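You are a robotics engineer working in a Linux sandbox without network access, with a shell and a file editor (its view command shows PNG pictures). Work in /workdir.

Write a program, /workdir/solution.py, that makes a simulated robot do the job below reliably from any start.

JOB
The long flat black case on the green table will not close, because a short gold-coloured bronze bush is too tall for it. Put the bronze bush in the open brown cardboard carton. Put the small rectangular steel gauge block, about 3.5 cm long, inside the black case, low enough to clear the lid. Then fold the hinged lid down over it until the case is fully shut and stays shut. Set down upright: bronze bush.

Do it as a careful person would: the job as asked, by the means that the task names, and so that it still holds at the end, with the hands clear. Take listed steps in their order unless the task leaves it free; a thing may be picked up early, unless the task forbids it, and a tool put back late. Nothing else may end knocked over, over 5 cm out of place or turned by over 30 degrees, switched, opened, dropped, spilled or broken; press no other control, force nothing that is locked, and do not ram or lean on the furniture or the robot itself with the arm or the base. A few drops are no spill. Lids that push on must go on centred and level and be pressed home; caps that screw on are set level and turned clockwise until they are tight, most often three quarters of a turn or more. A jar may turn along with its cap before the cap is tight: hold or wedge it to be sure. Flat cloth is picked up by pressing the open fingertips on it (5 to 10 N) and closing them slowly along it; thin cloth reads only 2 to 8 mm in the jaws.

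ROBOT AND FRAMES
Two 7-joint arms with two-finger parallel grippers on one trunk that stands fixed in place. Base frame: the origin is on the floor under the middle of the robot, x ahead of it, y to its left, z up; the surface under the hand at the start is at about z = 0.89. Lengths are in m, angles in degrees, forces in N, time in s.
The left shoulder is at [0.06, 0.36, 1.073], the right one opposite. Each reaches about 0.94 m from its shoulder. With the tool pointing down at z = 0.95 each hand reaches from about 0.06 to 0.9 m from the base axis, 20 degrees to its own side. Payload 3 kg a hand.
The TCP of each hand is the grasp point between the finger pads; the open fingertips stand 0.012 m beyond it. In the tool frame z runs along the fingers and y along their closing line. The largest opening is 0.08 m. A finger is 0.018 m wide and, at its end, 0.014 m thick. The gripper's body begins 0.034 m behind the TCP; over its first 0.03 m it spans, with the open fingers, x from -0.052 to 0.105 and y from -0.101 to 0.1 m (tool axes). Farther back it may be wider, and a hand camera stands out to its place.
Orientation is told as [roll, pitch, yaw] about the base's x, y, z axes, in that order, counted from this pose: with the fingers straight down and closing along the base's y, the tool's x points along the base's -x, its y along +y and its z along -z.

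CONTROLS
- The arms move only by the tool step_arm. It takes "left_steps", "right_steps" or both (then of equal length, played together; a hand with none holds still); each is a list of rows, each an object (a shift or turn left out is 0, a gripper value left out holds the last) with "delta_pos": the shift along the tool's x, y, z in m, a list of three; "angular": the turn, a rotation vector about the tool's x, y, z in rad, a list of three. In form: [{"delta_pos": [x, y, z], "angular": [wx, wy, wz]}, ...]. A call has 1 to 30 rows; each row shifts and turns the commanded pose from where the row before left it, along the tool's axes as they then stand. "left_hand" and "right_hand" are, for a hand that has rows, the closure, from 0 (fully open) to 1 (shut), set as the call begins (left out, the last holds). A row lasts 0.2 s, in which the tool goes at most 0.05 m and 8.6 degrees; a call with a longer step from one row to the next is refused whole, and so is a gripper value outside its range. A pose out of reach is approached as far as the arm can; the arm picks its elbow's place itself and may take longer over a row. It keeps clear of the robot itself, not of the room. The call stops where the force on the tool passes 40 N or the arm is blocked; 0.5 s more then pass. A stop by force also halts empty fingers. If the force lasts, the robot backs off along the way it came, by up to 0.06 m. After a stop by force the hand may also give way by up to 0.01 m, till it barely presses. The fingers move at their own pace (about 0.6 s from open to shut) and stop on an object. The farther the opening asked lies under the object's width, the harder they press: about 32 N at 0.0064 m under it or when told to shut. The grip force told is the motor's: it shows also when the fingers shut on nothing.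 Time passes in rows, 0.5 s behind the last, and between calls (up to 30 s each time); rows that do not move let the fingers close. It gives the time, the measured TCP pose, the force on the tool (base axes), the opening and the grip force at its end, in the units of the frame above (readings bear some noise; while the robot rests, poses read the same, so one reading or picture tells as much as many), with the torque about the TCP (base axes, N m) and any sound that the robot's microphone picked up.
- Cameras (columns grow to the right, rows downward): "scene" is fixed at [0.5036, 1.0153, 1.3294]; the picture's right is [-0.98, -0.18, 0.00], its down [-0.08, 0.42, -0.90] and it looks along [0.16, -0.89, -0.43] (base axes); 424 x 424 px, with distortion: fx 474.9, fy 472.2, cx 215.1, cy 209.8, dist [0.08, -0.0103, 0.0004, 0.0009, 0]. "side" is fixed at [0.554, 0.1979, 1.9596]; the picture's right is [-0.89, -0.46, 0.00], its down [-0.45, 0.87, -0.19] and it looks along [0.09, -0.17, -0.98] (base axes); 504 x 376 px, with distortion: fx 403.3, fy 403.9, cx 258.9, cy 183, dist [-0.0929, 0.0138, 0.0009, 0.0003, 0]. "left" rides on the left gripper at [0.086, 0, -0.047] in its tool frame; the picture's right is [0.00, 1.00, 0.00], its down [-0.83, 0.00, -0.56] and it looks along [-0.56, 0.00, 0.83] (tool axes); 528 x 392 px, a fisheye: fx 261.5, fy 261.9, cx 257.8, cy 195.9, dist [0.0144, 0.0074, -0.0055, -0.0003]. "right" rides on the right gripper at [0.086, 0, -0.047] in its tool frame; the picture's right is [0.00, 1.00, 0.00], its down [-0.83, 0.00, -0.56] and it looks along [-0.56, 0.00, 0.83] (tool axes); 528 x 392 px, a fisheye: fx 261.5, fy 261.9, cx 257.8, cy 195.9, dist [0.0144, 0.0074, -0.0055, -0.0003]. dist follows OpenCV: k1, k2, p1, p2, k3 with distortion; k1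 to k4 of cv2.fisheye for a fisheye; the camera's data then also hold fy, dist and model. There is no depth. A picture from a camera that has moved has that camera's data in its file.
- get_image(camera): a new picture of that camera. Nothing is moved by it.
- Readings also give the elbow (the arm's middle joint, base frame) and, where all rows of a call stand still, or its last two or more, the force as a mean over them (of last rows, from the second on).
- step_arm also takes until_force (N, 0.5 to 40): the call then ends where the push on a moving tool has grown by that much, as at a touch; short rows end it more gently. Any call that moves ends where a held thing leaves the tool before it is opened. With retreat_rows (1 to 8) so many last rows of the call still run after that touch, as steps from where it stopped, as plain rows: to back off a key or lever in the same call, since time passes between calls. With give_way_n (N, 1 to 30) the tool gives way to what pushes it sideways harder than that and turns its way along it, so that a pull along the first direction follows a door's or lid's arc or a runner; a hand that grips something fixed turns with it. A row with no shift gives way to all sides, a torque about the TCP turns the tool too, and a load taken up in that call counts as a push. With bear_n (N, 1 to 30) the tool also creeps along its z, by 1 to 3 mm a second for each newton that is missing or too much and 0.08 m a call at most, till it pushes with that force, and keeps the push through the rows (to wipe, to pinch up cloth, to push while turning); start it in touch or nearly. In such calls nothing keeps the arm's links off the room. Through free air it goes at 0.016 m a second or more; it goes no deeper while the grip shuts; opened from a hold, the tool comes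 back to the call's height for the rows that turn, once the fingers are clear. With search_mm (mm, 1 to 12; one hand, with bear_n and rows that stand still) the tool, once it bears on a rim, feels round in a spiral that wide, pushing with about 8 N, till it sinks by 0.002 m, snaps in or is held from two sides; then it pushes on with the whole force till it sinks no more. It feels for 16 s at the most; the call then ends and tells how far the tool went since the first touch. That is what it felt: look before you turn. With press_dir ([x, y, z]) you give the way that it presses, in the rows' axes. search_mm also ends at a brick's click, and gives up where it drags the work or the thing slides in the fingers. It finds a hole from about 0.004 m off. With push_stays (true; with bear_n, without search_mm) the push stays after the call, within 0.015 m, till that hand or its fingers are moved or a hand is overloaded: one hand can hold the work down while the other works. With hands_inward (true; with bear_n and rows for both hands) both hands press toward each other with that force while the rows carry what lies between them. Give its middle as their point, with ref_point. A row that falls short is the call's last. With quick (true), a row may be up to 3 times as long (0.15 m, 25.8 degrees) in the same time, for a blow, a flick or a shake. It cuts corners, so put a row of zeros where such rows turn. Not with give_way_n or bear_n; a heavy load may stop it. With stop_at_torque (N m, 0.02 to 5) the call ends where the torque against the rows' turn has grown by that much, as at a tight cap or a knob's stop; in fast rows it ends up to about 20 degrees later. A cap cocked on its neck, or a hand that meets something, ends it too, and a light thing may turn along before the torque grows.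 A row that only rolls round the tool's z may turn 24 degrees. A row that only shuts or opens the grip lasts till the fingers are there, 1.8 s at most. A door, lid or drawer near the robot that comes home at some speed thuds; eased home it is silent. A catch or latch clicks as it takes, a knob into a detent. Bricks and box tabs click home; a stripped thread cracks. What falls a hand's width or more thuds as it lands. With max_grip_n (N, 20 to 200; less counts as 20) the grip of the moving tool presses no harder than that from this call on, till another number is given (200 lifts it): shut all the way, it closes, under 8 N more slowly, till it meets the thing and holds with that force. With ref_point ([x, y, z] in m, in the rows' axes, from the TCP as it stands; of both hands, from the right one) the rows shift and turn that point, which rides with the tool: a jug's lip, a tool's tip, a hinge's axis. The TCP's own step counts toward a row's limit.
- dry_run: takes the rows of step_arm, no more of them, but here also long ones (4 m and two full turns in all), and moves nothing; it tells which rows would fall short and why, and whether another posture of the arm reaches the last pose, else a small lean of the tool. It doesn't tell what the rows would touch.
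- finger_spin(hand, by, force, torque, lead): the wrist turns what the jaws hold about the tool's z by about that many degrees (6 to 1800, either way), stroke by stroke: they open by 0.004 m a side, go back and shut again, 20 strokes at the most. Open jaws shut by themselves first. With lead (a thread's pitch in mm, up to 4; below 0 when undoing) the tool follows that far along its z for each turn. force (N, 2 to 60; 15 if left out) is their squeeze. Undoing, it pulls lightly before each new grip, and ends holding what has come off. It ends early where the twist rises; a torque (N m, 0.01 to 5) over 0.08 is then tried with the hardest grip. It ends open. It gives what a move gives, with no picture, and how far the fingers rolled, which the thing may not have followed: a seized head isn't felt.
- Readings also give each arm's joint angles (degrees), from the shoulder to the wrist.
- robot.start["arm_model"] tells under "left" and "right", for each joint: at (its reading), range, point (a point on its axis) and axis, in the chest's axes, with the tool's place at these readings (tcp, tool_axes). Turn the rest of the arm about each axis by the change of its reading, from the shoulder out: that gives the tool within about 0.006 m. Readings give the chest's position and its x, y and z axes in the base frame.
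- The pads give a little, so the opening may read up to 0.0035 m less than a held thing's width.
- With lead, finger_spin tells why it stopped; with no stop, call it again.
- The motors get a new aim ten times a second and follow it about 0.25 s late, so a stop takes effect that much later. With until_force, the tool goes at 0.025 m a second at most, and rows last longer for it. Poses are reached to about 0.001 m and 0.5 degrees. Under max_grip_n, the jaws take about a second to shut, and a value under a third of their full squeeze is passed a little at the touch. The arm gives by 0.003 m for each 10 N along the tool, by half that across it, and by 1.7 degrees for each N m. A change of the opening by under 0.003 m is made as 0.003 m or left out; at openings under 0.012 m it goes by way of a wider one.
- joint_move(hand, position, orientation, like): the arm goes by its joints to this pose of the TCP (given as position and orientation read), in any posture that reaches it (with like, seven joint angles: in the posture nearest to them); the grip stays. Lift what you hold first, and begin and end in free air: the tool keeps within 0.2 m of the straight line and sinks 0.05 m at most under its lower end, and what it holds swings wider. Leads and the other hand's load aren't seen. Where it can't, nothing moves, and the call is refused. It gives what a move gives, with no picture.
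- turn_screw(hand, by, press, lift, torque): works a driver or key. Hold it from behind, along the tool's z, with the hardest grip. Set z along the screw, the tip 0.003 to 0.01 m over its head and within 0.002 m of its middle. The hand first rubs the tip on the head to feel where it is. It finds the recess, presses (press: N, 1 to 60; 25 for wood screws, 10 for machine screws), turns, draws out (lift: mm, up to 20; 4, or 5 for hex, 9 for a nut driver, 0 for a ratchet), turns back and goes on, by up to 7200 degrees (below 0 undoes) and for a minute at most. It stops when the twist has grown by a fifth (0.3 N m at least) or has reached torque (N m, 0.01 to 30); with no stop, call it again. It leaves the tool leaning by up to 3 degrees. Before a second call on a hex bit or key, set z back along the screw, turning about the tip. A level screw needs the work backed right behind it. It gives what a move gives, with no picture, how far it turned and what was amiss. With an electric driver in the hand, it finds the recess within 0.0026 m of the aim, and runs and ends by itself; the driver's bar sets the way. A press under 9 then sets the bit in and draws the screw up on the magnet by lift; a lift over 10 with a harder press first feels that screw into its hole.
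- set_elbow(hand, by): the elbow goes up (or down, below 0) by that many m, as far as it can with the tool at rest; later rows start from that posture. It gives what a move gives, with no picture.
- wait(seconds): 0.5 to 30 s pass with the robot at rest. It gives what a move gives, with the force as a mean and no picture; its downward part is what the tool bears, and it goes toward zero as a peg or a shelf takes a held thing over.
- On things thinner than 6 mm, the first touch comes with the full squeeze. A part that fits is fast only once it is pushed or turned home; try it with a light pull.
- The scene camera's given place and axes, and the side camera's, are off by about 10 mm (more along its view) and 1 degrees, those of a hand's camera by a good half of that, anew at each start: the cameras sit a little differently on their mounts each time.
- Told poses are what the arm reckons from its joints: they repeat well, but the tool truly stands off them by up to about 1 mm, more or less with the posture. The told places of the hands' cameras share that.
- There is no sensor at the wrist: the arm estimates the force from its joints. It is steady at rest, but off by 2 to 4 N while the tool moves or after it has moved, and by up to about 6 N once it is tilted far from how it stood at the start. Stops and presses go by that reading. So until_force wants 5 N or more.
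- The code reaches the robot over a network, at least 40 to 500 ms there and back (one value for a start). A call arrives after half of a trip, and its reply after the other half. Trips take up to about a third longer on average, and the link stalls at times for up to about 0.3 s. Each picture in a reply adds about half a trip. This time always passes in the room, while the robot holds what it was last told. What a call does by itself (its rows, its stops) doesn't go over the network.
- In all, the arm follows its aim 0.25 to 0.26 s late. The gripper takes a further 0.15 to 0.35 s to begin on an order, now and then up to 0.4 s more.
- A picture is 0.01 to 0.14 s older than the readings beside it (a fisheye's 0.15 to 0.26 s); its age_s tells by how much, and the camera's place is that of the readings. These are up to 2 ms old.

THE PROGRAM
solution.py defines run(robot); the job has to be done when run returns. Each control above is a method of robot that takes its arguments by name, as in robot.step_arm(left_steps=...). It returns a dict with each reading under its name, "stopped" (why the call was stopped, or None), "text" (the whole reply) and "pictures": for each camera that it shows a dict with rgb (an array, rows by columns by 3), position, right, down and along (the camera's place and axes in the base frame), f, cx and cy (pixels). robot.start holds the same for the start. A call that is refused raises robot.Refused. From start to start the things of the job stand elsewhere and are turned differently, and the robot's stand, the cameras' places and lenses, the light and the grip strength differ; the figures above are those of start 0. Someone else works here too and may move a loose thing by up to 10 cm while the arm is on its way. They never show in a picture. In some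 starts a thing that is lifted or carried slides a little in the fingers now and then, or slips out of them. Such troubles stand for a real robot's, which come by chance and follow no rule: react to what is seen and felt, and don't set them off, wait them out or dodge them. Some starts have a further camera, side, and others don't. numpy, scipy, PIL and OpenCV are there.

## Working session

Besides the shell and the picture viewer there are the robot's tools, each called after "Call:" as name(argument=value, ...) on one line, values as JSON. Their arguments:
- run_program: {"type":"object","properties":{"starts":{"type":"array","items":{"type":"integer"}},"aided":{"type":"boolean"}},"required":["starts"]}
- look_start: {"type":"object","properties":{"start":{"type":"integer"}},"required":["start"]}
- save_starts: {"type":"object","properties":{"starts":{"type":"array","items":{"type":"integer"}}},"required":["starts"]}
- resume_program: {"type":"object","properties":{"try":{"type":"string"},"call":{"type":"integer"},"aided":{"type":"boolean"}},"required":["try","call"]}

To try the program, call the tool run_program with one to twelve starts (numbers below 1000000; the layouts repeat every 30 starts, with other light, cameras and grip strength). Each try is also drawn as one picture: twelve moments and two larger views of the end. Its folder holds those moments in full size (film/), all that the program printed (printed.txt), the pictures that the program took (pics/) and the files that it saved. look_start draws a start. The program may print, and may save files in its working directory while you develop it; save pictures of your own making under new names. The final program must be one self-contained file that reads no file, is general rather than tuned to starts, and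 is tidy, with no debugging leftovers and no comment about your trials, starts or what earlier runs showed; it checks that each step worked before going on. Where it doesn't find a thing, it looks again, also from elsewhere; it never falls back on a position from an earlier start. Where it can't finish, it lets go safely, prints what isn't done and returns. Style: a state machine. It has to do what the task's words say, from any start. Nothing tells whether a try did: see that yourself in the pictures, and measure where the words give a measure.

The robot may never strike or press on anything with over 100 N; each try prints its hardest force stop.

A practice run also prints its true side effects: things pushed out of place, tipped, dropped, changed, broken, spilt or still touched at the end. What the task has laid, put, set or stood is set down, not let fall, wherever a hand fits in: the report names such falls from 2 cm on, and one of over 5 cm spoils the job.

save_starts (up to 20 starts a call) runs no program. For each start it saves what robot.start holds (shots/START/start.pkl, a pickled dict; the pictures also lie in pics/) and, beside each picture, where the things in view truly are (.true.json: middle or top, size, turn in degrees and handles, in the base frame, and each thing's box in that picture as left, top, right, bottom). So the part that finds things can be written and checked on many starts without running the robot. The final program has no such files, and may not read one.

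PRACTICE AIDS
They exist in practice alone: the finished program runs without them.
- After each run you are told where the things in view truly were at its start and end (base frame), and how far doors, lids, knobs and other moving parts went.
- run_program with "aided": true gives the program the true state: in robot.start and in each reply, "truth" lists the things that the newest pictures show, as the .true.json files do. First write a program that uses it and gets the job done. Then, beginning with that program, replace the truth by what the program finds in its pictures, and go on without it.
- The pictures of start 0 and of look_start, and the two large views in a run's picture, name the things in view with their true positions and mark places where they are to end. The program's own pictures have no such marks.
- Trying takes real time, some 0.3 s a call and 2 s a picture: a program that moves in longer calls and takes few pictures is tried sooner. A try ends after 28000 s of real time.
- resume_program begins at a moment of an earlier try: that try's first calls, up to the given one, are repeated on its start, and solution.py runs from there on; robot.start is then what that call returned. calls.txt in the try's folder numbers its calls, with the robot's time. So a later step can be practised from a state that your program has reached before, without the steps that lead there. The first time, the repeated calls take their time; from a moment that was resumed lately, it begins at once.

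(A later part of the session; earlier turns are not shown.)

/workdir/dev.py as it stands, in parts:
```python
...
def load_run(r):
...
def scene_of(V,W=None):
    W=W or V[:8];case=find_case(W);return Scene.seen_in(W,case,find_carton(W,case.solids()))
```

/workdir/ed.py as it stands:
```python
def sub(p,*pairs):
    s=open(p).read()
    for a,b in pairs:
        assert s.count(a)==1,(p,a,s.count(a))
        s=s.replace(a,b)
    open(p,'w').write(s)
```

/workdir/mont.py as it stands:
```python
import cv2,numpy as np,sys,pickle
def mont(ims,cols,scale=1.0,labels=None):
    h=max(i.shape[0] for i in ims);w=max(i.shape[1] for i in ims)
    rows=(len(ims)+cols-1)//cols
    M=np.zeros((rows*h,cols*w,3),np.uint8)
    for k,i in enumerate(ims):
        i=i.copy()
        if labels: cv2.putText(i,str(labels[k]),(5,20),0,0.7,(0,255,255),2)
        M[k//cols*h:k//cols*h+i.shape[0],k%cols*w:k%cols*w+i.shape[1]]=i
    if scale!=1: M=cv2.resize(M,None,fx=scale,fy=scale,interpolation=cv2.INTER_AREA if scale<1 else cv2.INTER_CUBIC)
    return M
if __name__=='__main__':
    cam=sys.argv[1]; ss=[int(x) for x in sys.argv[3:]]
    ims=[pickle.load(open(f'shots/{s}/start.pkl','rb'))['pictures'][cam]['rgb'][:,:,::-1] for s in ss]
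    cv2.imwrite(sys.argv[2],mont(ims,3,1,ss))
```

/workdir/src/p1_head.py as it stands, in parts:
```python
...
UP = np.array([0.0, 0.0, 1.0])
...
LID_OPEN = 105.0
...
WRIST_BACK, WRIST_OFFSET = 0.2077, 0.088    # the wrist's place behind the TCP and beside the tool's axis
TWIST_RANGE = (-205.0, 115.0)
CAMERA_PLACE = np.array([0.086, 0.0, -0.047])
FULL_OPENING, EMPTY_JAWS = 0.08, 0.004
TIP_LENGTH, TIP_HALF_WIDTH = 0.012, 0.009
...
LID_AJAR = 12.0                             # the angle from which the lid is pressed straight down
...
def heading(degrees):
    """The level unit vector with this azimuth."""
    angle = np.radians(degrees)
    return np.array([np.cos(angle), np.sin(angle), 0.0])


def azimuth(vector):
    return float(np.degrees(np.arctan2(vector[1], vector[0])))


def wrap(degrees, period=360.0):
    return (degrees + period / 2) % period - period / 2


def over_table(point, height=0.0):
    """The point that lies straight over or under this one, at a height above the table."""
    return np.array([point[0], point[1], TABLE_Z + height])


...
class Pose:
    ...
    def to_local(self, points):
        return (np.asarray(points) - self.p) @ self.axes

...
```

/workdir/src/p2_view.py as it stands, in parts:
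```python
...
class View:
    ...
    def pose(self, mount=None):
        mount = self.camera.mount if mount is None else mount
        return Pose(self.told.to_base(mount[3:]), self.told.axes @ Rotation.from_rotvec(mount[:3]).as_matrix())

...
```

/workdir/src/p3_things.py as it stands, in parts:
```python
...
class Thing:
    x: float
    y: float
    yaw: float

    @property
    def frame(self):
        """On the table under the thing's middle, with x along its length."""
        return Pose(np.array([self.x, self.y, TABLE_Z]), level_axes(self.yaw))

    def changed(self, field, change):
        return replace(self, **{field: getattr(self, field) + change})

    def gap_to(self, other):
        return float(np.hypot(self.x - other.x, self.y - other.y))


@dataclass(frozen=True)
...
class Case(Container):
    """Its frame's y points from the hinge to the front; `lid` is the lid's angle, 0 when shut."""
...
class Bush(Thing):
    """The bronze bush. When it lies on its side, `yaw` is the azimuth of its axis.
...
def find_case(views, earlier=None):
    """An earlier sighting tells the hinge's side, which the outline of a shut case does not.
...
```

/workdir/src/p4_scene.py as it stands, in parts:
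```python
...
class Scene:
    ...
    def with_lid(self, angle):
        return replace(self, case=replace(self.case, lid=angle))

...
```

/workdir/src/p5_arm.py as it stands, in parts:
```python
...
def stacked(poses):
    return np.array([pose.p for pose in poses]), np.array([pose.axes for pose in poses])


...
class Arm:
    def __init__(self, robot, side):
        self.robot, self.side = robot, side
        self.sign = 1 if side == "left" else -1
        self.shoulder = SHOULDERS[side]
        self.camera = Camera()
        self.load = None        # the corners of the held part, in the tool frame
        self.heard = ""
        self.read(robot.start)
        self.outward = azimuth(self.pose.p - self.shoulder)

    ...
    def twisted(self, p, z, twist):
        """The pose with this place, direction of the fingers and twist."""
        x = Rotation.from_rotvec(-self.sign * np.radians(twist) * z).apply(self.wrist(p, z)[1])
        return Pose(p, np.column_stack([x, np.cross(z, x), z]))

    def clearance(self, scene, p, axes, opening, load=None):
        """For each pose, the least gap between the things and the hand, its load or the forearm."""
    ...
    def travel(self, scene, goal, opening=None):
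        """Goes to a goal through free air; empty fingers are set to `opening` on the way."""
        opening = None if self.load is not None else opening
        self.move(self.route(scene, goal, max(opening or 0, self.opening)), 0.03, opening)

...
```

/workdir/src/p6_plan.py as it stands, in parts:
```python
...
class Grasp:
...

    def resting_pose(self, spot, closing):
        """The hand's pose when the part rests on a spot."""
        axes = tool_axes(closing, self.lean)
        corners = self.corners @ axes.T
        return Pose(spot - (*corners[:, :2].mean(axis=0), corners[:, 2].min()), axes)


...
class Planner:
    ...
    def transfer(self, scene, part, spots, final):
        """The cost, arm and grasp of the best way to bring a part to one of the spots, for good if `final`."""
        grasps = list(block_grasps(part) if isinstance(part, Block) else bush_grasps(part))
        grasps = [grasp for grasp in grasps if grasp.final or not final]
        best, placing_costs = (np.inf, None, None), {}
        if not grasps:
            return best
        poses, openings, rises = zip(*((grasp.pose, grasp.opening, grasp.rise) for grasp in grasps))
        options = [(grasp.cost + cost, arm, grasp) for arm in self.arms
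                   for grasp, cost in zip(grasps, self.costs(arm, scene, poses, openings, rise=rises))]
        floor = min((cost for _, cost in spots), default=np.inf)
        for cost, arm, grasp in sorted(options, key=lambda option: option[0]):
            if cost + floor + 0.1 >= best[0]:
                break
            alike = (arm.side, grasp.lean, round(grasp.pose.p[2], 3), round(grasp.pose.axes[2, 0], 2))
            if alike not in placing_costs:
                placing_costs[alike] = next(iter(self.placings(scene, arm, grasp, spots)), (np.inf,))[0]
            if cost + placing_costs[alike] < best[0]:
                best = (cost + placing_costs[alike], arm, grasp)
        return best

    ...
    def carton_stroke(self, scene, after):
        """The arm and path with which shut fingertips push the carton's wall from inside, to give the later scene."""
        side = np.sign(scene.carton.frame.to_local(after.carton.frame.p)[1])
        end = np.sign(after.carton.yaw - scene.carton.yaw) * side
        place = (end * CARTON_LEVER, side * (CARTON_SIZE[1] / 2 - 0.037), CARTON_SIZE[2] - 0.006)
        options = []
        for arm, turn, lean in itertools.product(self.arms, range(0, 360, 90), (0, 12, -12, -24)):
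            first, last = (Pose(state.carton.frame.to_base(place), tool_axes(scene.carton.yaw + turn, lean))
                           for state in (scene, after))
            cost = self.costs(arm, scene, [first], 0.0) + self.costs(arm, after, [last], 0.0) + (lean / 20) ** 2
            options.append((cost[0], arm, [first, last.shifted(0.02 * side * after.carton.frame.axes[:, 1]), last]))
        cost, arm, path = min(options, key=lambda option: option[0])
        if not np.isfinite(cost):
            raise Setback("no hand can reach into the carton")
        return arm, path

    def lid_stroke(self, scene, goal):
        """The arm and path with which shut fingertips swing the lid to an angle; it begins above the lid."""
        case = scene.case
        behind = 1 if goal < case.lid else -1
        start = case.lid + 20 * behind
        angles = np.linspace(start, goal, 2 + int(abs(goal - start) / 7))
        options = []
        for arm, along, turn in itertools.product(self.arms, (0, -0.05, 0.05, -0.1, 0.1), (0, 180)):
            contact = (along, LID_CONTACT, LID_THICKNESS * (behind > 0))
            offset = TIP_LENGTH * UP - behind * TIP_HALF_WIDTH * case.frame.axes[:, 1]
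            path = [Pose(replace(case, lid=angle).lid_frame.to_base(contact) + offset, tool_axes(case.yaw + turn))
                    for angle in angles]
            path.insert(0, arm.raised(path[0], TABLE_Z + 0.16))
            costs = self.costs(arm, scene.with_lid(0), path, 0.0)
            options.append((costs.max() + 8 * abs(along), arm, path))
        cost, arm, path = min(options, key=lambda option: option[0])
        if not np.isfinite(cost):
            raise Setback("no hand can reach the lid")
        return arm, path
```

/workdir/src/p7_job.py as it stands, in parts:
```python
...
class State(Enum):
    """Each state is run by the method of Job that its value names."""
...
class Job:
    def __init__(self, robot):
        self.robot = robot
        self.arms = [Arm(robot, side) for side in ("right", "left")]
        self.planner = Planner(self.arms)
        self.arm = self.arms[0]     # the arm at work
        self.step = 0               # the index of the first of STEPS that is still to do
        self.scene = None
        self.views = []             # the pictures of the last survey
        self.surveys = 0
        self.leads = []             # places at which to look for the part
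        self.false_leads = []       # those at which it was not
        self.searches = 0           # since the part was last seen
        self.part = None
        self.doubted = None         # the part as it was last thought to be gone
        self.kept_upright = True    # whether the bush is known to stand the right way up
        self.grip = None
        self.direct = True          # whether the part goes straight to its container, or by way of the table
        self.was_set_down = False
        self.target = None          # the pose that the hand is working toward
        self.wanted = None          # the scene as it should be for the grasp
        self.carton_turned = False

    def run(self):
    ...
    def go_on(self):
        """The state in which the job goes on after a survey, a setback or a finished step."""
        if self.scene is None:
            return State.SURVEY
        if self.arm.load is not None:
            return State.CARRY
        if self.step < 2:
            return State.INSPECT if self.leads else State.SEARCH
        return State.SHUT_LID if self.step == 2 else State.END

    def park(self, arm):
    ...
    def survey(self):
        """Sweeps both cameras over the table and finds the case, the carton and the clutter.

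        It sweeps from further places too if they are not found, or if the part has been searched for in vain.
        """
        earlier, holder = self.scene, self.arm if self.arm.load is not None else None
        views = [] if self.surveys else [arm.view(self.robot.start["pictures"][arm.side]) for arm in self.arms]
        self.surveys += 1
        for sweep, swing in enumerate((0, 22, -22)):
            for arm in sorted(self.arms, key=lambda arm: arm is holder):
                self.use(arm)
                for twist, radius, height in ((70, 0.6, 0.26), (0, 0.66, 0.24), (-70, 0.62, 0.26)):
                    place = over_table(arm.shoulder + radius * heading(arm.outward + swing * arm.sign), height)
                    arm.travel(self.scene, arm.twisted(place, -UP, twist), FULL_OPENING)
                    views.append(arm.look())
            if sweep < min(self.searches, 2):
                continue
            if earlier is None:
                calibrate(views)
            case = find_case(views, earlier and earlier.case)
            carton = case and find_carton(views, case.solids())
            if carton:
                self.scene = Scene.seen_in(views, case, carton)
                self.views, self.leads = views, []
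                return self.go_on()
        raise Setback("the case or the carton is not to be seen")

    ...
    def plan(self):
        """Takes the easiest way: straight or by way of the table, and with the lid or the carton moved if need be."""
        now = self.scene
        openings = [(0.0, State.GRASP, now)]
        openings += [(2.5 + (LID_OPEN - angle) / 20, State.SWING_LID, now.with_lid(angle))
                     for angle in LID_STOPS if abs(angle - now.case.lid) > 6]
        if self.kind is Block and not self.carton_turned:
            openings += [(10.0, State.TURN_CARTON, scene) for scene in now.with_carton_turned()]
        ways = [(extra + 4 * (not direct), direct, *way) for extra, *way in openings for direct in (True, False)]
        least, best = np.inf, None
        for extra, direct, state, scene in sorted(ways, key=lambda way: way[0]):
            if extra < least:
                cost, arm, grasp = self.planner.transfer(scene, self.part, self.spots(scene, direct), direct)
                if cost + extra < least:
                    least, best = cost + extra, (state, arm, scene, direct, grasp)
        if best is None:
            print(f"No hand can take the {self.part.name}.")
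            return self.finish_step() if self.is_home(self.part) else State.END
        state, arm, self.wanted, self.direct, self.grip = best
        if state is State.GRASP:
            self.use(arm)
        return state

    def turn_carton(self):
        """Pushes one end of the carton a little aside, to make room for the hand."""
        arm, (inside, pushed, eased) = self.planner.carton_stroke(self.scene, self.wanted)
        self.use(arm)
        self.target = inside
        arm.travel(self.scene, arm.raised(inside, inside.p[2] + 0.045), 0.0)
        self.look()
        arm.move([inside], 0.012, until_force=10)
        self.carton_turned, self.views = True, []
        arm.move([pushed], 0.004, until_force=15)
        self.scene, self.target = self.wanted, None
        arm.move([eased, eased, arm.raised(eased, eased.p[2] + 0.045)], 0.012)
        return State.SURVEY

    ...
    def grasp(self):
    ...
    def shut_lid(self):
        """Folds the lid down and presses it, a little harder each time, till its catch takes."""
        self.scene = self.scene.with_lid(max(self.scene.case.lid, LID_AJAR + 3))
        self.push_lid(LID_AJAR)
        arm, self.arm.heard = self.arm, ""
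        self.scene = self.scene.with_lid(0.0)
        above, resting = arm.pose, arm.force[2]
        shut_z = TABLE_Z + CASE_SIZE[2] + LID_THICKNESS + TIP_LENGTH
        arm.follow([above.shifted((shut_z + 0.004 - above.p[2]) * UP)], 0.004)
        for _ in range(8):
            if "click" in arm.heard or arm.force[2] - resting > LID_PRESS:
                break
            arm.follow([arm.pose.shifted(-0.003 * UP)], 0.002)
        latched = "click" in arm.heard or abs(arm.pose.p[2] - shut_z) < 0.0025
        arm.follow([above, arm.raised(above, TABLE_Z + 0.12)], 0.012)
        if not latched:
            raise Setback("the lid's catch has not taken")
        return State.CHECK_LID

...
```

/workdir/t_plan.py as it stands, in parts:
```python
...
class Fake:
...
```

```bash
cd /workdir; grep -v "cpu" runs/020_start42/log.txt | sed -n '/^SHUT_LID/,$p' | cut -c1-330 | head -70
```

```text
SHUT_LID step 2
      t733.4 l 30 [0.3972, 0.4946, 1.2398] [-1.0, 0.8, 0.3] F [-1.3, -1.4, -0.1] w 0.0802 j7 -51.1 el1.33  
      t735.1 l 5 [0.3844, 0.5116, 1.2497] [0.1, -0.1, 0.3] F [-0.5, -1.1, -1.5] w 0.0802 j7 -53.5 el1.33  
      t742.4 r 30 [0.6607, -0.1337, 1.0502] [0.0, 0.0, 91.8] F [-0.7, -1.7, 1.3] w 0.0 j7 -66.1 el1.35  
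    picture 86
      t753.0 r 24 [0.6562, 0.0021, 0.9493] [0.0, 0.0, 92.4] F [-1.3, -0.1, 3.7] w 0.0 j7 -51.7 el1.29  
      t754.5 r 4 [0.6558, 0.0022, 0.937] [0.0, 0.0, 92.4] F [-2.2, -0.7, 5.4] w 0.0 j7 -51.5 el1.28  
      t756.8 r 8 [0.6564, 0.002, 1.0093] [0.0, 0.0, 92.4] F [-1.8, -0.3, 2.3] w 0.0 j7 -52.9 el1.30  
    !! Setback("the lid's catch has not taken")
RECOVER step 2
      t757.9 r 2 [0.6564, 0.0022, 1.009] [0.0, 0.0, 92.4] F [-2.0, 0.1, 1.8] w 0.0 j7 -52.9 el1.30  
SHUT_LID step 2
      t760.7 r 10 [0.6566, -0.0155, 1.0501] [0.0, 0.0, 91.8] F [-1.5, 0.2, 2.9] w 0.0 j7 -54.5 el1.32  
    picture 87
      t766.2 r 12 [0.6557, 0.0023, 0.949] [0.0, 0.0, 92.3] F [-2.0, -0.1, 3.0] w 0.0 j7 -51.8 el1.29  
      t767.7 r 4 [0.6562, 0.0023, 0.9369] [0.0, 0.0, 92.3] F [-0.1, -2.0, 5.3] w 0.0 j7 -51.5 el1.28  
      t768.8 r 2 [0.6564, 0.0025, 0.9357] [-0.1, -0.1, 92.3] F [-0.7, -1.5, 8.4] w 0.0 j7 -51.5 el1.28  
      t769.9 r 2 [0.6563, 0.0032, 0.9328] [-0.1, -0.1, 92.3] F [-1.2, 0.6, 8.9] w 0.0 j7 -51.5 el1.28  
      t771.0 r 2 [0.6561, 0.0033, 0.9319] [-0.2, 0.0, 92.3] F [-1.9, -0.7, 12.0] w 0.0 j7 -51.4 el1.28  click
      t773.3 r 8 [0.6561, 0.0011, 1.0054] [0.0, 0.0, 92.3] F [-0.6, -0.3, 0.8] w 0.0 j7 -52.9 el1.30  
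RECOVER step 2
      t774.4 r 2 [0.6561, 0.0012, 1.0051] [0.0, 0.0, 92.3] F [-1.1, -0.4, 1.3] w 0.0 j7 -52.9 el1.30  
SURVEY step 2
      t781.1 r 27 [0.6508, -0.2525, 1.1493] [-0.1, 0.2, -59.8] F [0.0, -0.6, 3.2] w 0.0798 j7 70.3 el1.38  
    picture 88
      t786.0 r 19 [0.709, -0.2413, 1.1305] [0.0, 0.1, 10.4] F [-1.6, -0.9, 3.1] w 0.0798 j7 1.7 el1.35  
    picture 89
      t790.6 r 18 [0.6706, -0.2494, 1.1491] [-0.2, 0.0, 80.4] F [-0.7, -0.7, 0.9] w 0.0798 j7 -68.2 el1.37  
    picture 90
      t796.7 r 25 [0.3857, -0.5112, 1.2511] [0.1, 0.1, 0.2] F [-0.2, -0.3, 2.7] w 0.0798 j7 -25.8 el1.38  
      t802.8 l 27 [0.6181, 0.1412, 1.1506] [0.0, 0.1, 48.4] F [1.2, -1.8, 0.4] w 0.0802 j7 33.6 el1.24  
    picture 91
      t807.5 l 18 [0.6749, 0.1198, 1.1301] [-0.1, 0.1, -21.2] F [-1.7, -0.3, -0.4] w 0.0802 j7 -28.9 el1.25  
    picture 92
      t812.3 l 19 [0.637, 0.1344, 1.1499] [-0.1, -0.1, -91.4] F [-0.3, 1.1, -1.4] w 0.0802 j7 -97.6 el1.30  
    picture 93
    search [('Block[0.6365, -0.5224, 0.0, 0.89, 0.014]', 0.47), ('Block[0.7138, -0.3765, 103.75, 0.89, 0.014]', 0.43), ('Block[0.983, -0.3086, 81.25, 0.89, 0.014]', 0.39)]
    Case[0.6495, -0.013, 3.9375, 0.0] Carton[0.573, 0.2735, 68.25]
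    truth [('e bush', [0.593, 0.319, 0.905], 36.0, 0), (' block', [0.657, -0.019, 0.898], 111.0, 90), ('se lid', -0.0, None, None), ('carton', [0.573, 0.271, 0.92], 68.0, 0), ('e case', [0.651, -0.015, 0.899], 94.0, 0)]
SHUT_LID step 2
      t824.3 l 28 [0.3857, 0.5116, 1.2494] [0.1, -0.3, -0.2] F [0.5, -2.2, 0.0] w 0.0802 j7 -61.8 el1.30  
      t831.6 r 30 [0.6511, -0.0132, 1.0505] [0.0, 0.2, 93.4] F [-1.8, 0.3, -0.4] w 0.0 j7 -55.9 el1.32  
      t833.1 r 4 [0.6511, -0.0129, 1.0495] [0.0, 0.2, 93.4] F [-0.8, 0.2, 0.4] w 0.0 j7 -55.9 el1.32  
    picture 94
    !! Setback('the case or the carton is not as it was')
RECOVER step 2
      t834.5 r 2 [0.6511, -0.0129, 1.0495] [0.0, 0.2, 93.4] F [-0.9, 0.1, 0.4] w 0.0 j7 -55.9 el1.32  
SURVEY step 2
      t841.5 r 27 [0.6516, -0.2523, 1.1501] [0.3, 0.1, -59.4] F [-1.1, 0.2, 1.4] w 0.0802 j7 70.0 el1.38  
    picture 95
      t846.1 r 18 [0.7094, -0.2423, 1.1302] [0.0, 0.2, 10.1] F [0.2, -0.6, 1.9] w 0.0802 j7 2.0 el1.34  
    picture 96
      t850.9 r 19 [0.6698, -0.2488, 1.1501] [-0.2, 0.2, 80.3] F [-0.4, 0.4, 1.1] w 0.0802 j7 -67.9 el1.37  
    picture 97
      t857.0 r 25 [0.3871, -0.5135, 1.2509] [0.2, 0.1, 0.0] F [-0.9, -0.3, 1.3] w 0.0802 j7 -26.4 el1.38  
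      t863.1 l 27 [0.6198, 0.143, 1.1496] [0.2, 0.0, 48.8] F [-0.9, -0.5, 0.1] w 0.0802 j7 30.7 el1.19  
    picture 98
      t867.7 l 18 [0.6753, 0.1197, 1.1299] [0.1, 0.1, -21.2] F [-0.9, -0.1, 0.0] w 0.0802 j7 -32.3 el1.21  
    picture 99
      t872.5 l 19 [0.6372, 0.1346, 1.1497] [-0.1, -0.3, -91.4] F [0.3, 0.0, -0.3] w 0.0802 j7 -104.2 el1.24  
    picture 100
    search [('Block[0.6369, -0.522, -1.25, 0.89, 0.014]', 0.45), ('Block[0.6369, -0.522, -1.25, 0.89, 0.014]', 0.45), ('Block[0.7137, -0.3761, 103.75, 0.89, 0.014]', 0.44)]
    Case[0.6495, -0.0125, 3.9375, -4.375] Carton[0.573, 0.2735, 68.25]
    truth [('e bush', [0.593, 0.319, 0.905], 36.0, 0), (' block', [0.657, -0.019, 0.898], 111.0, 90), ('se lid', -0.0, None, None), ('carton', [0.573, 0.271, 0.92], 68.0, 0), ('e case', [0.651, -0.015, 0.899], 94.0, 0)]
SHUT_LID step 2
      t884.0 l 28 [0.3866, 0.512, 1.2494] [0.0, -0.3, -0.1] F [-0.4, 0.1, -0.6] w 0.0802 j7 -71.3 el1.26  
      t891.7 r 30 [0.6476, -0.0097, 1.0493] [0.1, 0.2, 93.8] F [-0.2, -1.1, 2.3] w 0.0 j7 -55.5 el1.32  
      t893.2 r 4 [0.6477, -0.01, 1.0489] [0.1, 0.2, 94.2] F [-0.4, -0.4, 3.9] w 0.0 j7 -56.0 el1.32  
    picture 101
    !! Setback('the case or the carton is not as it was')
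```

```bash
cd /workdir; grep -v "^      t\|picture\|cpu" runs/020_start48/log.txt | sed "s/\(search \[([^)]*)\).*/\1/; s/'//g" | cut -c1-250 | sed -n '12,110p'
```

```text
    truth [(e bush, [0.659, -0.065, 0.906], 90.0, 0), ( block, [0.899, 0.025, 0.897], -140.0, 0), (se lid, 105.0, None, None), (carton, [0.691, 0.157, 0.92], -176.0, 0), (e case, [0.659, -0.065, 0.899], 93.0, 0)]
SEARCH step 0
    search [(Bush[0.6606, -0.0661, 16.25, 0.894, 1.0, 0.0], 0.9)
INSPECT step 0
    truth [(e bush, [0.659, -0.065, 0.906], 90.0, 0), ( block, [0.899, 0.025, 0.897], -140.0, 0), (se lid, 105.0, None, None), (carton, [0.691, 0.157, 0.92], -176.0, 0), (e case, [0.659, -0.065, 0.899], 93.0, 0)]
SURVEY step 0
    search [(Block[0.8979, 0.0266, 132.5, 0.89, 0.014], 0.77)
    Case[0.6565, -0.0675, 2.625, 105.0] Carton[0.694, 0.159, 3.5625]
    truth [(e bush, [0.659, -0.065, 0.906], 90.0, 0), ( block, [0.899, 0.025, 0.897], -140.0, 0), (se lid, 105.0, None, None), (carton, [0.691, 0.157, 0.92], -176.0, 0), (e case, [0.659, -0.065, 0.899], 93.0, 0)]
SEARCH step 0
    search [(Bush[0.66, -0.0648, -10.0, 0.894, 1.0, 0.0], 0.87)
INSPECT step 0
    search [(Bush[0.66, -0.0651, 2.5, 0.894, 1.0, 0.0], 0.93)
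    truth [(e bush, [0.659, -0.065, 0.906], 90.0, 0), ( block, [0.899, 0.025, 0.897], -140.0, 0), (se lid, 105.0, None, None), (carton, [0.691, 0.157, 0.92], -176.0, 0), (e case, [0.659, -0.065, 0.899], 93.0, 0)]
PLAN step 0
GRASP step 0
    grip left [ 0.66   -0.0651  0.9138] closing -20 lean 14->14 open 0.047 skew 0 cost 0.22 direct True
    confirm Bush[0.6604, -0.0651, 81.3158, 0.894, 1.0, 1.0] 0.93
    !! Setback(the part has slipped out of the fingers)
RECOVER step 0
INSPECT step 0
    search [(Bush[0.6615, -0.0625, 0.0, 0.894, 1.0, 0.0], 0.89)
    truth [(e bush, [0.66, -0.064, 0.907], 89.0, 0), ( block, [0.899, 0.025, 0.897], -140.0, 0), (se lid, 105.0, None, None), (carton, [0.691, 0.157, 0.92], -176.0, 0), (e case, [0.659, -0.065, 0.899], 93.0, 0)]
TELL_ENDS step 0
PLAN step 0
GRASP step 0
    grip left [ 0.6615 -0.0625  0.92  ] closing 0 lean -0->0 open 0.047 skew 0 cost 0.56 direct True
    confirm Bush[0.6615, -0.0629, 142.4443, 0.894, 1.0, 1.0] 0.92
CARRY step 0
    !! Setback(the part has slipped out of the fingers)
RECOVER step 0
INSPECT step 0
    search [(Bush[0.5883, 0.0601, 12.5, 0.89, 1.0, 0.0], 0.88)
    truth [(e bush, [0.587, 0.059, 0.903], 31.0, 180), ( block, [0.899, 0.025, 0.897], -140.0, 0), (se lid, 105.0, None, None), (carton, [0.69, 0.161, 0.92], -177.0, 0), (e case, [0.659, -0.065, 0.899], 93.0, 0)]
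TELL_ENDS step 0
PLAN step 0
GRASP step 0
    grip right [0.5883 0.0601 0.917 ] closing 90 lean 7->7 open 0.047 skew 0 cost 5.61 direct False
    confirm Bush[0.5868, 0.0605, 75.8633, 0.89, 1.0, -1.0] 0.83
    !! Setback(the jaws have not got the bronze bush)
RECOVER step 0
INSPECT step 0
    search [(Bush[0.5863, 0.0595, 7.5, 0.89, 1.0, 0.0], 0.8)
    truth [(e bush, [0.587, 0.058, 0.903], 32.0, 180), ( block, [0.899, 0.025, 0.897], -140.0, 0), (se lid, 105.0, None, None), (carton, [0.695, 0.154, 0.92], 180.0, 0), (e case, [0.659, -0.065, 0.899], 93.0, 0)]
TELL_ENDS step 0
PLAN step 0
GRASP step 0
    grip right [0.5863 0.0594 0.916 ] closing -90 lean 0->0 open 0.047 skew 0 cost 5.56 direct False
    confirm Bush[0.5852, 0.0595, 6.3257, 0.89, 1.0, -1.0] 0.88
    !! Setback(the jaws have not got the bronze bush)
RECOVER step 0
INSPECT step 0
    search [(Bush[0.5854, 0.0588, 15.0, 0.89, 1.0, 0.0], 0.84)
    truth [(e bush, [0.587, 0.058, 0.903], 33.0, 180), ( block, [0.899, 0.025, 0.897], -140.0, 0), (se lid, 105.0, None, None), (carton, [0.695, 0.154, 0.92], 180.0, 0), (e case, [0.659, -0.065, 0.899], 93.0, 0)]
TELL_ENDS step 0
PLAN step 0
GRASP step 0
    grip right [0.5816 0.0575 0.917 ] closing -70 lean 7->7 open 0.047 skew 0 cost 6.21 direct False
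    confirm Bush[0.5854, 0.0588, 11.5834, 0.89, 1.0, -1.0] -1.0
    !! Setback(the jaws have not got the bronze bush)
RECOVER step 0
INSPECT step 0
    search [(Bush[0.5847, 0.0571, 10.0, 0.89, 1.0, 0.0], 0.76)
    truth [(e bush, [0.587, 0.056, 0.903], 30.0, 180), ( block, [0.899, 0.025, 0.897], -140.0, 0), (se lid, 105.0, None, None), (carton, [0.661, 0.188, 0.92], -160.0, 0), (e case, [0.659, -0.065, 0.899], 93.0, 0)]
TELL_ENDS step 0
    !! Setback(the case or the carton is not as it was)
RECOVER step 0
SURVEY step 0
    search [(Block[0.8986, 0.0263, 132.5, 0.89, 0.014], 0.8)
    Case[0.6565, -0.0655, 2.625, 105.0] Carton[0.6575, 0.1885, 20.4375]
    truth [(e bush, [0.587, 0.056, 0.903], 30.0, 180), ( block, [0.899, 0.025, 0.897], -140.0, 0), (se lid, 105.0, None, None), (carton, [0.661, 0.188, 0.92], -160.0, 0), (e case, [0.659, -0.065, 0.899], 93.0, 0)]
SEARCH step 0
    search [(Bush[0.5881, 0.0578, 16.25, 0.89, 1.0, 0.0], 0.87)
INSPECT step 0
    search [(Bush[0.5874, 0.0566, 0.0, 0.89, 1.0, 0.0], 0.81)
    truth [(e bush, [0.587, 0.056, 0.903], 30.0, 180), ( block, [0.899, 0.025, 0.897], -140.0, 0), (se lid, 105.0, None, None), (carton, [0.661, 0.188, 0.92], -160.0, 0), (e case, [0.659, -0.065, 0.899], 93.0, 0)]
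TELL_ENDS step 0
PLAN step 0
GRASP step 0
    grip right [0.5878 0.0555 0.9062] closing -160 lean 18->-50 open 0.047 skew 0 cost 0.58 direct False
    confirm Bush[0.5874, 0.0566, 103.8719, 0.89, 1.0, -1.0] -1.0
CARRY step 0
SET_DOWN step 0
INSPECT step 0
    search [(Bush[0.5158, 0.3791, 25.0, 0.89, 0.0, 0.0], 0.86)
    truth [(e bush, [0.515, 0.379, 0.902], 110.0, 89), ( block, [0.899, 0.025, 0.897], -140.0, 0), (se lid, 105.0, None, None), (carton, [0.661, 0.188, 0.92], -160.0, 0), (e case, [0.659, -0.065, 0.899], 93.0, 0)]
TELL_ENDS step 0
PLAN step 0
GRASP step 0
    grip left [0.5168 0.3795 0.9068] closing 111 lean -45->25 open 0.047 skew 0 cost 0.42 direct True
    confirm Bush[0.515, 0.3795, 19.2529, 0.89, 0.0, 1.0] 0.85
CARRY step 0
SET_DOWN step 0
INSPECT step 0
    search [(Bush[0.6335, 0.1855, 1.25, 0.893, 1.0, 0.0], 0.82)
    truth [(e bush, [0.632, 0.186, 0.905], 1.0, 0), ( block, [0.899, 0.025, 0.897], -140.0, 0), (se lid, 105.0, None, None), (carton, [0.661, 0.188, 0.92], -160.0, 0), (e case, [0.659, -0.065, 0.899], 93.0, 0)]
TELL_ENDS step 0
SEARCH step 1
    search [(Block[0.8986, 0.0263, 132.5, 0.89, 0.014], 0.8)
```

View /workdir/runs/020_start48/film.png

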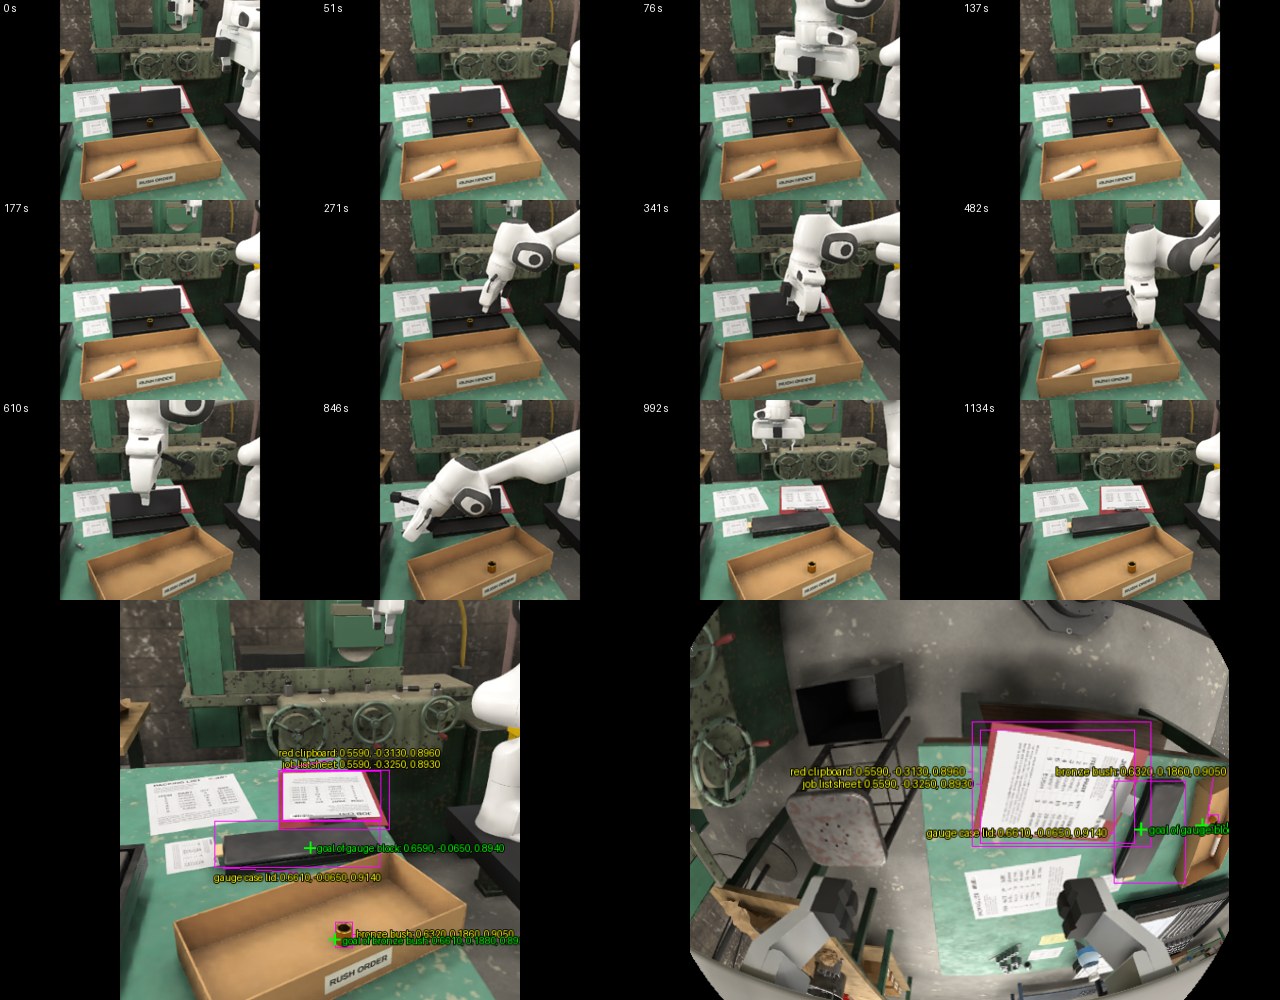

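```bash
cd /workdir; for r in runs/018_* runs/019_*; do echo $r $(for s in l r; do grep "^      t[0-9.]* $s " $r/log.txt | grep -o "el[0-9.]*" | cut -c3- | sort -n | awk '{a[NR]=$1}END{printf "min %s p10 %s med %s | ",a[1],a[int(NR/10)+1],a[int(NR/2)+1]}'; done); done; cat dev.py; cat t_all.py | head -40
```

```text
runs/018_start37 min 1.24 p10 1.25 med 1.36 | min p10 1.21 med 1.27 |
runs/018_start38 min p10 1.18 med 1.25 | min 1.24 p10 1.24 med 1.31 |
runs/018_start61 min 1.23 p10 1.26 med 1.33 | min 1.24 p10 1.26 med 1.34 |
runs/018_start63 min 1.16 p10 1.22 med 1.31 | min 1.29 p10 1.29 med 1.34 |
runs/018_start64 min 1.16 p10 1.20 med 1.25 | min 1.27 p10 1.27 med 1.33 |
runs/018_start72 min p10 1.19 med 1.29 | min 1.19 p10 1.20 med 1.35 |
runs/018_start76 min 1.19 p10 1.19 med 1.32 | min 1.15 p10 1.20 med 1.27 |
runs/018_start85 min 1.20 p10 1.23 med 1.33 | min p10 1.25 med 1.30 |
runs/019_start32 min p10 1.25 med 1.31 | min 1.24 p10 1.24 med 1.38 |
runs/019_start35 min 1.18 p10 1.22 med 1.31 | min 1.34 p10 1.34 med 1.38 |
runs/019_start39 min 1.20 p10 1.23 med 1.28 | min 1.30 p10 1.30 med 1.38 |
runs/019_start44 min 1.25 p10 1.26 med 1.31 | min 1.19 p10 1.22 med 1.26 |
runs/019_start47 min 1.17 p10 1.20 med 1.30 | min 1.26 p10 1.26 med 1.38 |
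runs/019_start50 min 1.23 p10 1.25 med 1.29 | min 1.34 p10 1.34 med 1.38 |
runs/019_start52 min 1.21 p10 1.25 med 1.34 | min 1.16 p10 1.16 med 1.29 |
runs/019_start59 min p10 1.16 med 1.27 | min 1.16 p10 1.20 med 1.32 |
import glob,pickle,time,sys
exec(''.join(open(f).read() for f in sorted(glob.glob('/workdir/src/p*.py'))))
from mont import mont
SIDES=('left','right')
def load_views(f):
    D=pickle.load(open(f,'rb'))[0];cams={s:Camera() for s in SIDES};T={}
    V=[View(cams[d[0]],d[1],Pose(d[2],d[3]),0.08) for d in D]
    for d in D:
        for t in d[4]: T[t['name']]=t
    return V,cams,T
def load_cal(f):
    import os
    V,cams,T=load_views(f);m=f.replace('/s','/m')
    if not os.path.exists(m):
        calibrate(V[:8]);pickle.dump({s:cams[s].mount for s in SIDES},open(m,'wb'))
    for s,x in pickle.load(open(m,'rb')).items(): cams[s].mount=x
    return V,cams,T
def err(th,t,off,per): return 'None' if th is None else '(%.1f %.1f %.1f)'%((th.x-t['centre'][0])*1e3,(th.y-t['centre'][1])*1e3,wrap(th.yaw-t['yaw']-off,per))
def load_run(r):
    D=pickle.load(open(f'/workdir/runs/{r}/data.pkl','rb'));cams={s:Camera() for s in SIDES}
    for s,m in D['mounts'].items(): cams[s].mount=m
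    class L:
        def __init__(s): s.c={}
        def __len__(s): return len(D['views'])
        def __getitem__(s,i):
            if isinstance(i,slice): return [s[k] for k in range(len(s))[i]]
            if i not in s.c:
                d=D['views'][i];v=View(cams[d['side']],d['pic'],Pose(d['p'],d['axes']),d['opening'],d['load']);v.truth=d['truth'];v.d=d;s.c[i]=v
            return s.c[i]
    return L(),D
def crop(v,p,half=35,scale=4,gamma=.7,label=''):
    u,w=np.round(v.project(np.array(p))).astype(int);im=np.pad(v.lens['rgb'],((300,300),(300,300),(0,0)))
    im=im[w+300-half:w+300+half,u+300-half:u+300+half,::-1]
    if im.shape[:2]!=(2*half,2*half): im=np.zeros((2*half,2*half,3),np.uint8)
    im=cv2.resize((255*(im/255)**gamma).astype(np.uint8),None,fx=scale,fy=scale,interpolation=cv2.INTER_CUBIC)
    cv2.putText(im,label,(3,14),0,.45,(255,255,255));return im
def scene_of(V,W=None):
    W=W or V[:8];case=find_case(W);return Scene.seen_in(W,case,find_carton(W,case.solids()))
from t_plan import *
import multiprocessing as mp,io,contextlib,os
def scenes():
    seen={}
    for r in sorted(glob.glob('runs/0*_start*/data.pkl')):
        r=r.split('/')[1]
        if r>='006' and r[:3]!='007': seen.setdefault(int(r[9:])%30,r)
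    return [seen[k] for k in sorted(seen)]
def job(r):
    V,D=load_run(r);J=Job(Fake(D['start']));f=f'/tmp/scene_{r}.pkl'
    if not os.path.exists(f): pickle.dump(scene_of(V),open(f,'wb'))
    J.scene=pickle.load(open(f,'rb'));J.use=lambda a:setattr(J,'arm',a);J.T=D['views'][7]['truth'];return J
def plan(J,b):
    J.part=b
    with contextlib.redirect_stdout(io.StringIO()): st=J.plan()
    return st
def work(r):
    J=job(r);J.step=1;t=J.T['gauge block'];b=Block(*t['centre'][:2],t['yaw']+90);out=''
    st=plan(J,b)
    if st.name in('GRASP','SWING_LID'):
        S=J.wanted;c,a,g=J.planner.transfer(S,b,J.spots(S,J.direct),J.direct)
        out='%s lid %.0f direct %d cost %.1f lean %.0f skew %.0f w %.0f'%(a.side,J.wanted.case.lid,J.direct,c,g.lean,wrap(azimuth(g.pose.axes[:,1])-b.yaw-90*(g.widths[0]<0.02),180),g.widths[0]*1e3+5)
        drop=g.pose.backed(0.04).p
    else: out=st.name;drop=b.frame.p
    rng=np.random.default_rng(1);bad=[]
    for k in range(int(sys.argv[1])):
        while True:
            p=drop+rng.normal(0,0.02,3);q=Block(p[0],p[1],rng.uniform(0,180),height=rng.choice(BLOCK_SIDES,p=(.7,.3)))
            if J.scene.on_open_table(q.solids()[0]*(1,1,0)+TABLE_Z*UP,0.0).all(): break
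        if plan(J,q).name not in('GRASP','SWING_LID'): bad.append((round(q.x,3),round(q.y,3),round(q.yaw),q.height))
    print(r,int(r[9:])%30,t['centre'][:2],out,'| bad',len(bad),flush=True)
    return r,bad
if __name__=='__main__':
    pickle.dump(mp.Pool().map(work,scenes(),1),open('/tmp/bad.pkl','wb'))
```

```bash
cd /workdir; cat > /tmp/e.py <<'EOF'
import sys; sys.path.insert(0,'/workdir')
from ed import sub
sub('src/p7_job.py',
("""        self.scene = self.scene.with_lid(max(self.scene.case.lid, LID_AJAR + 3))
""",""),
("""                    place = over_table(arm.shoulder + radius * heading(arm.outward + swing * arm.sign), height)
                    arm.travel(self.scene, arm.twisted(place, -UP, twist), FULL_OPENING)
""","""                    place = arm.shoulder + radius * heading(arm.sign * max(arm.outward + swing, MOST_INWARD))
                    arm.travel(self.scene, arm.twisted(over_table(place, height), -UP, twist), FULL_OPENING)
"""),
("""        self.carton_turned = False
""","""        self.carton_home = None     # the carton as it stood before it was pushed aside
"""),
("""        return State.SHUT_LID if self.step == 2 else State.END
""","""        if self.carton_home:
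            self.wanted, self.carton_home = replace(self.scene, carton=self.carton_home), None
            return State.TURN_CARTON
        return State.SHUT_LID if self.step == 2 else State.END
"""),
("if self.kind is Block and not self.carton_turned:","if self.kind is Block and not self.carton_home:"),
('''"""Pushes one end of the carton a little aside, to make room for the hand."""''',
 '''"""Pushes one end of the carton a little aside, to make room for the hand, or back again."""'''),
("self.carton_turned, self.views = True, []","self.carton_home, self.views = self.scene.carton if self.step < 2 else None, []"),
)
sub('src/p1_head.py',
("""TWIST_RANGE = (-205.0, 115.0)
""","""TWIST_RANGE = (-205.0, 115.0)
MOST_INWARD = -50.0                         # how far a survey swings an arm across the trunk
"""))
sub('src/p5_arm.py',
("self.outward = azimuth(self.pose.p - self.shoulder)","self.outward = self.sign * azimuth(self.pose.p - self.shoulder)"))
sub('src/p3_things.py',
("""    @property
    def lid_frame(self):
""","""    def changed(self, field, change):
        case = super().changed(field, change)
        return replace(case, lid=float(np.clip(case.lid, 0, LID_OPEN + 10)))

    @property
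    def lid_frame(self):
"""))
sub('src/p6_plan.py',
("""        behind = 1 if goal < case.lid else -1
        start = case.lid + 20 * behind
""","""        behind = 1 if goal <= max(case.lid, LID_AJAR) else -1
        start = max(case.lid, LID_AJAR) + 20 * behind
"""),
("""        side = np.sign(scene.carton.frame.to_local(after.carton.frame.p)[1])
        end = np.sign(after.carton.yaw - scene.carton.yaw) * side
""","""        swing = wrap(after.carton.yaw - scene.carton.yaw, 180)
        after = replace(after, carton=replace(after.carton, yaw=scene.carton.yaw + swing))
        side = np.sign(scene.carton.frame.to_local(after.carton.frame.p)[1])
        end = np.sign(swing) * side
"""),
("""            if cost + placing_costs[alike] < best[0]:
""","""            if cost + placing_costs[alike] < best[0] and grasp.shuts_freely(arm, scene):
"""),
("""    def resting_pose(self, spot, closing):
""",'''    def shuts_freely(self, arm, scene):
        """Whether the fingers meet no wall on their way to the part."""
        openings = np.linspace(self.opening, self.widths[0], 4)
        return arm.clearance(scene, *stacked([self.pose] * 4), openings).min() > -0.004

    def resting_pose(self, spot, closing):
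'''),
)
EOF
python3 /tmp/e.py; grep -n "outward" *.py src/*.py | grep -v "^solution"; cat t_plan.py | head -20
cat > t_gap.py <<'EOF'
from t_plan import *
V,D=load_run('020_start48');J=Job(Fake(D['start']));J.scene=scene_of(V);J.use=lambda a:setattr(J,'arm',a)
for top in (1,-1):
  for dy in (0,-0.003,-0.008):
    J.part=Bush(0.5883,0.0601+dy,0,top=top);st=J.plan();G=J.grip
    print(top,dy,st,G and (J.arm.side,G.pose.p.round(4),'closing %.0f lean %.0f->%.0f open %.3f'%(azimuth(G.pose.axes[:,1]),np.degrees(np.arcsin(-G.pose.axes[2,0])),G.lean,G.opening),J.direct,J.wanted.case.lid));J.grip=None
V,D=load_run('020_start41');W=V[len(V)-6:]
print(find_case(W,Case(0.415,-0.514,317.8,0.0)))
EOF
python3 t_gap.py
```

```text
src/p5_arm.py:49:        self.outward = self.sign * azimuth(self.pose.p - self.shoulder)
src/p7_job.py:158:                    place = arm.shoulder + radius * heading(arm.sign * max(arm.outward + swing, MOST_INWARD))
from dev import *
class Fake:
    Refused=ValueError
    def __init__(s,st): s.start=st
def describe(g): return 'lean %.0f->%.0f closing %.0f z %.3f open %.3f cost %.2f'%(np.degrees(np.arcsin(-g.pose.axes[2,0])),g.lean,azimuth(g.pose.axes[:,1]),g.pose.p[2],g.opening,g.cost)
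if __name__=='__main__':
  for f in (sys.argv[1:] or sorted(glob.glob('data/s*.pkl'))):
    V,cams,T=load_cal(f);W=V[:8];J=Job(Fake(pickle.load(open(f,'rb'))[1]))
    case=find_case(W);J.scene=Scene.seen_in(W,case,find_carton(W,case.solids()));J.use=lambda a:setattr(J,'arm',a)
    print(f)
    for J.step in (0,1):
        J.part=J.scene.search(J.kind,W)[0][0];J.part=replace(J.part,top=1) if J.step==0 else J.part;t=time.time();st=J.plan()
        if st is State.END: continue
        S=J.wanted;c,a,g=J.planner.transfer(S,J.part,J.spots(S,J.direct),J.direct)
        pl=J.planner.placings(S,a,g,J.spots(S,J.direct))[0]
        print('  ',st.name,'direct',J.direct,'lid %.0f'%J.wanted.case.lid,a.side,describe(g),'total %.2f'%c,'%.1fs'%(time.time()-t),'skew %.0f'%(g.held.yaw-J.part.yaw))
        for P,l in ((g.pose,None),(pl[1],g.corners)):
            p,A=stacked([P]);print('        ',P.p.round(3),'closing %.0f'%azimuth(P.axes[:,1]),'gap %.3f reach %.3f twist %.0f'%(a.clearance(S,p,A,g.opening,l)[0],a.spare_reach(p,A)[0],a.twist(p,A)[0]))
    a,path=J.planner.lid_stroke(J.scene,12);print('   lid',a.side,path[1].p.round(3),azimuth(path[1].axes[:,1]))
1 0 State.GRASP ('right', array([0.5883, 0.0601, 0.916 ]), 'closing 90 lean 0->0 open 0.047', True, 105.0)
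1 -0.003 State.GRASP ('right', array([0.5883, 0.0531, 0.917 ]), 'closing 180 lean 7->7 open 0.035', True, 105.0)
1 -0.008 State.GRASP ('left', array([0.5883, 0.0481, 0.9134]), 'closing 0 lean -10->-10 open 0.047', True, 105.0)
-1 0 State.GRASP ('left', array([0.5922, 0.0608, 0.917 ]), 'closing 100 lean 7->7 open 0.047', False, 105.0)
-1 -0.003 State.GRASP ('left', array([0.5843, 0.0571, 0.916 ]), 'closing 90 lean 0->0 open 0.047', False, 105.0)
-1 -0.008 State.GRASP ('right', array([0.5883, 0.0509, 0.9062]), 'closing 180 lean 18->-50 open 0.035', False, 105.0)
Case(x=np.float64(0.41800000000000004), y=np.float64(-0.516), yaw=np.float64(318.75), lid=0.0)
```

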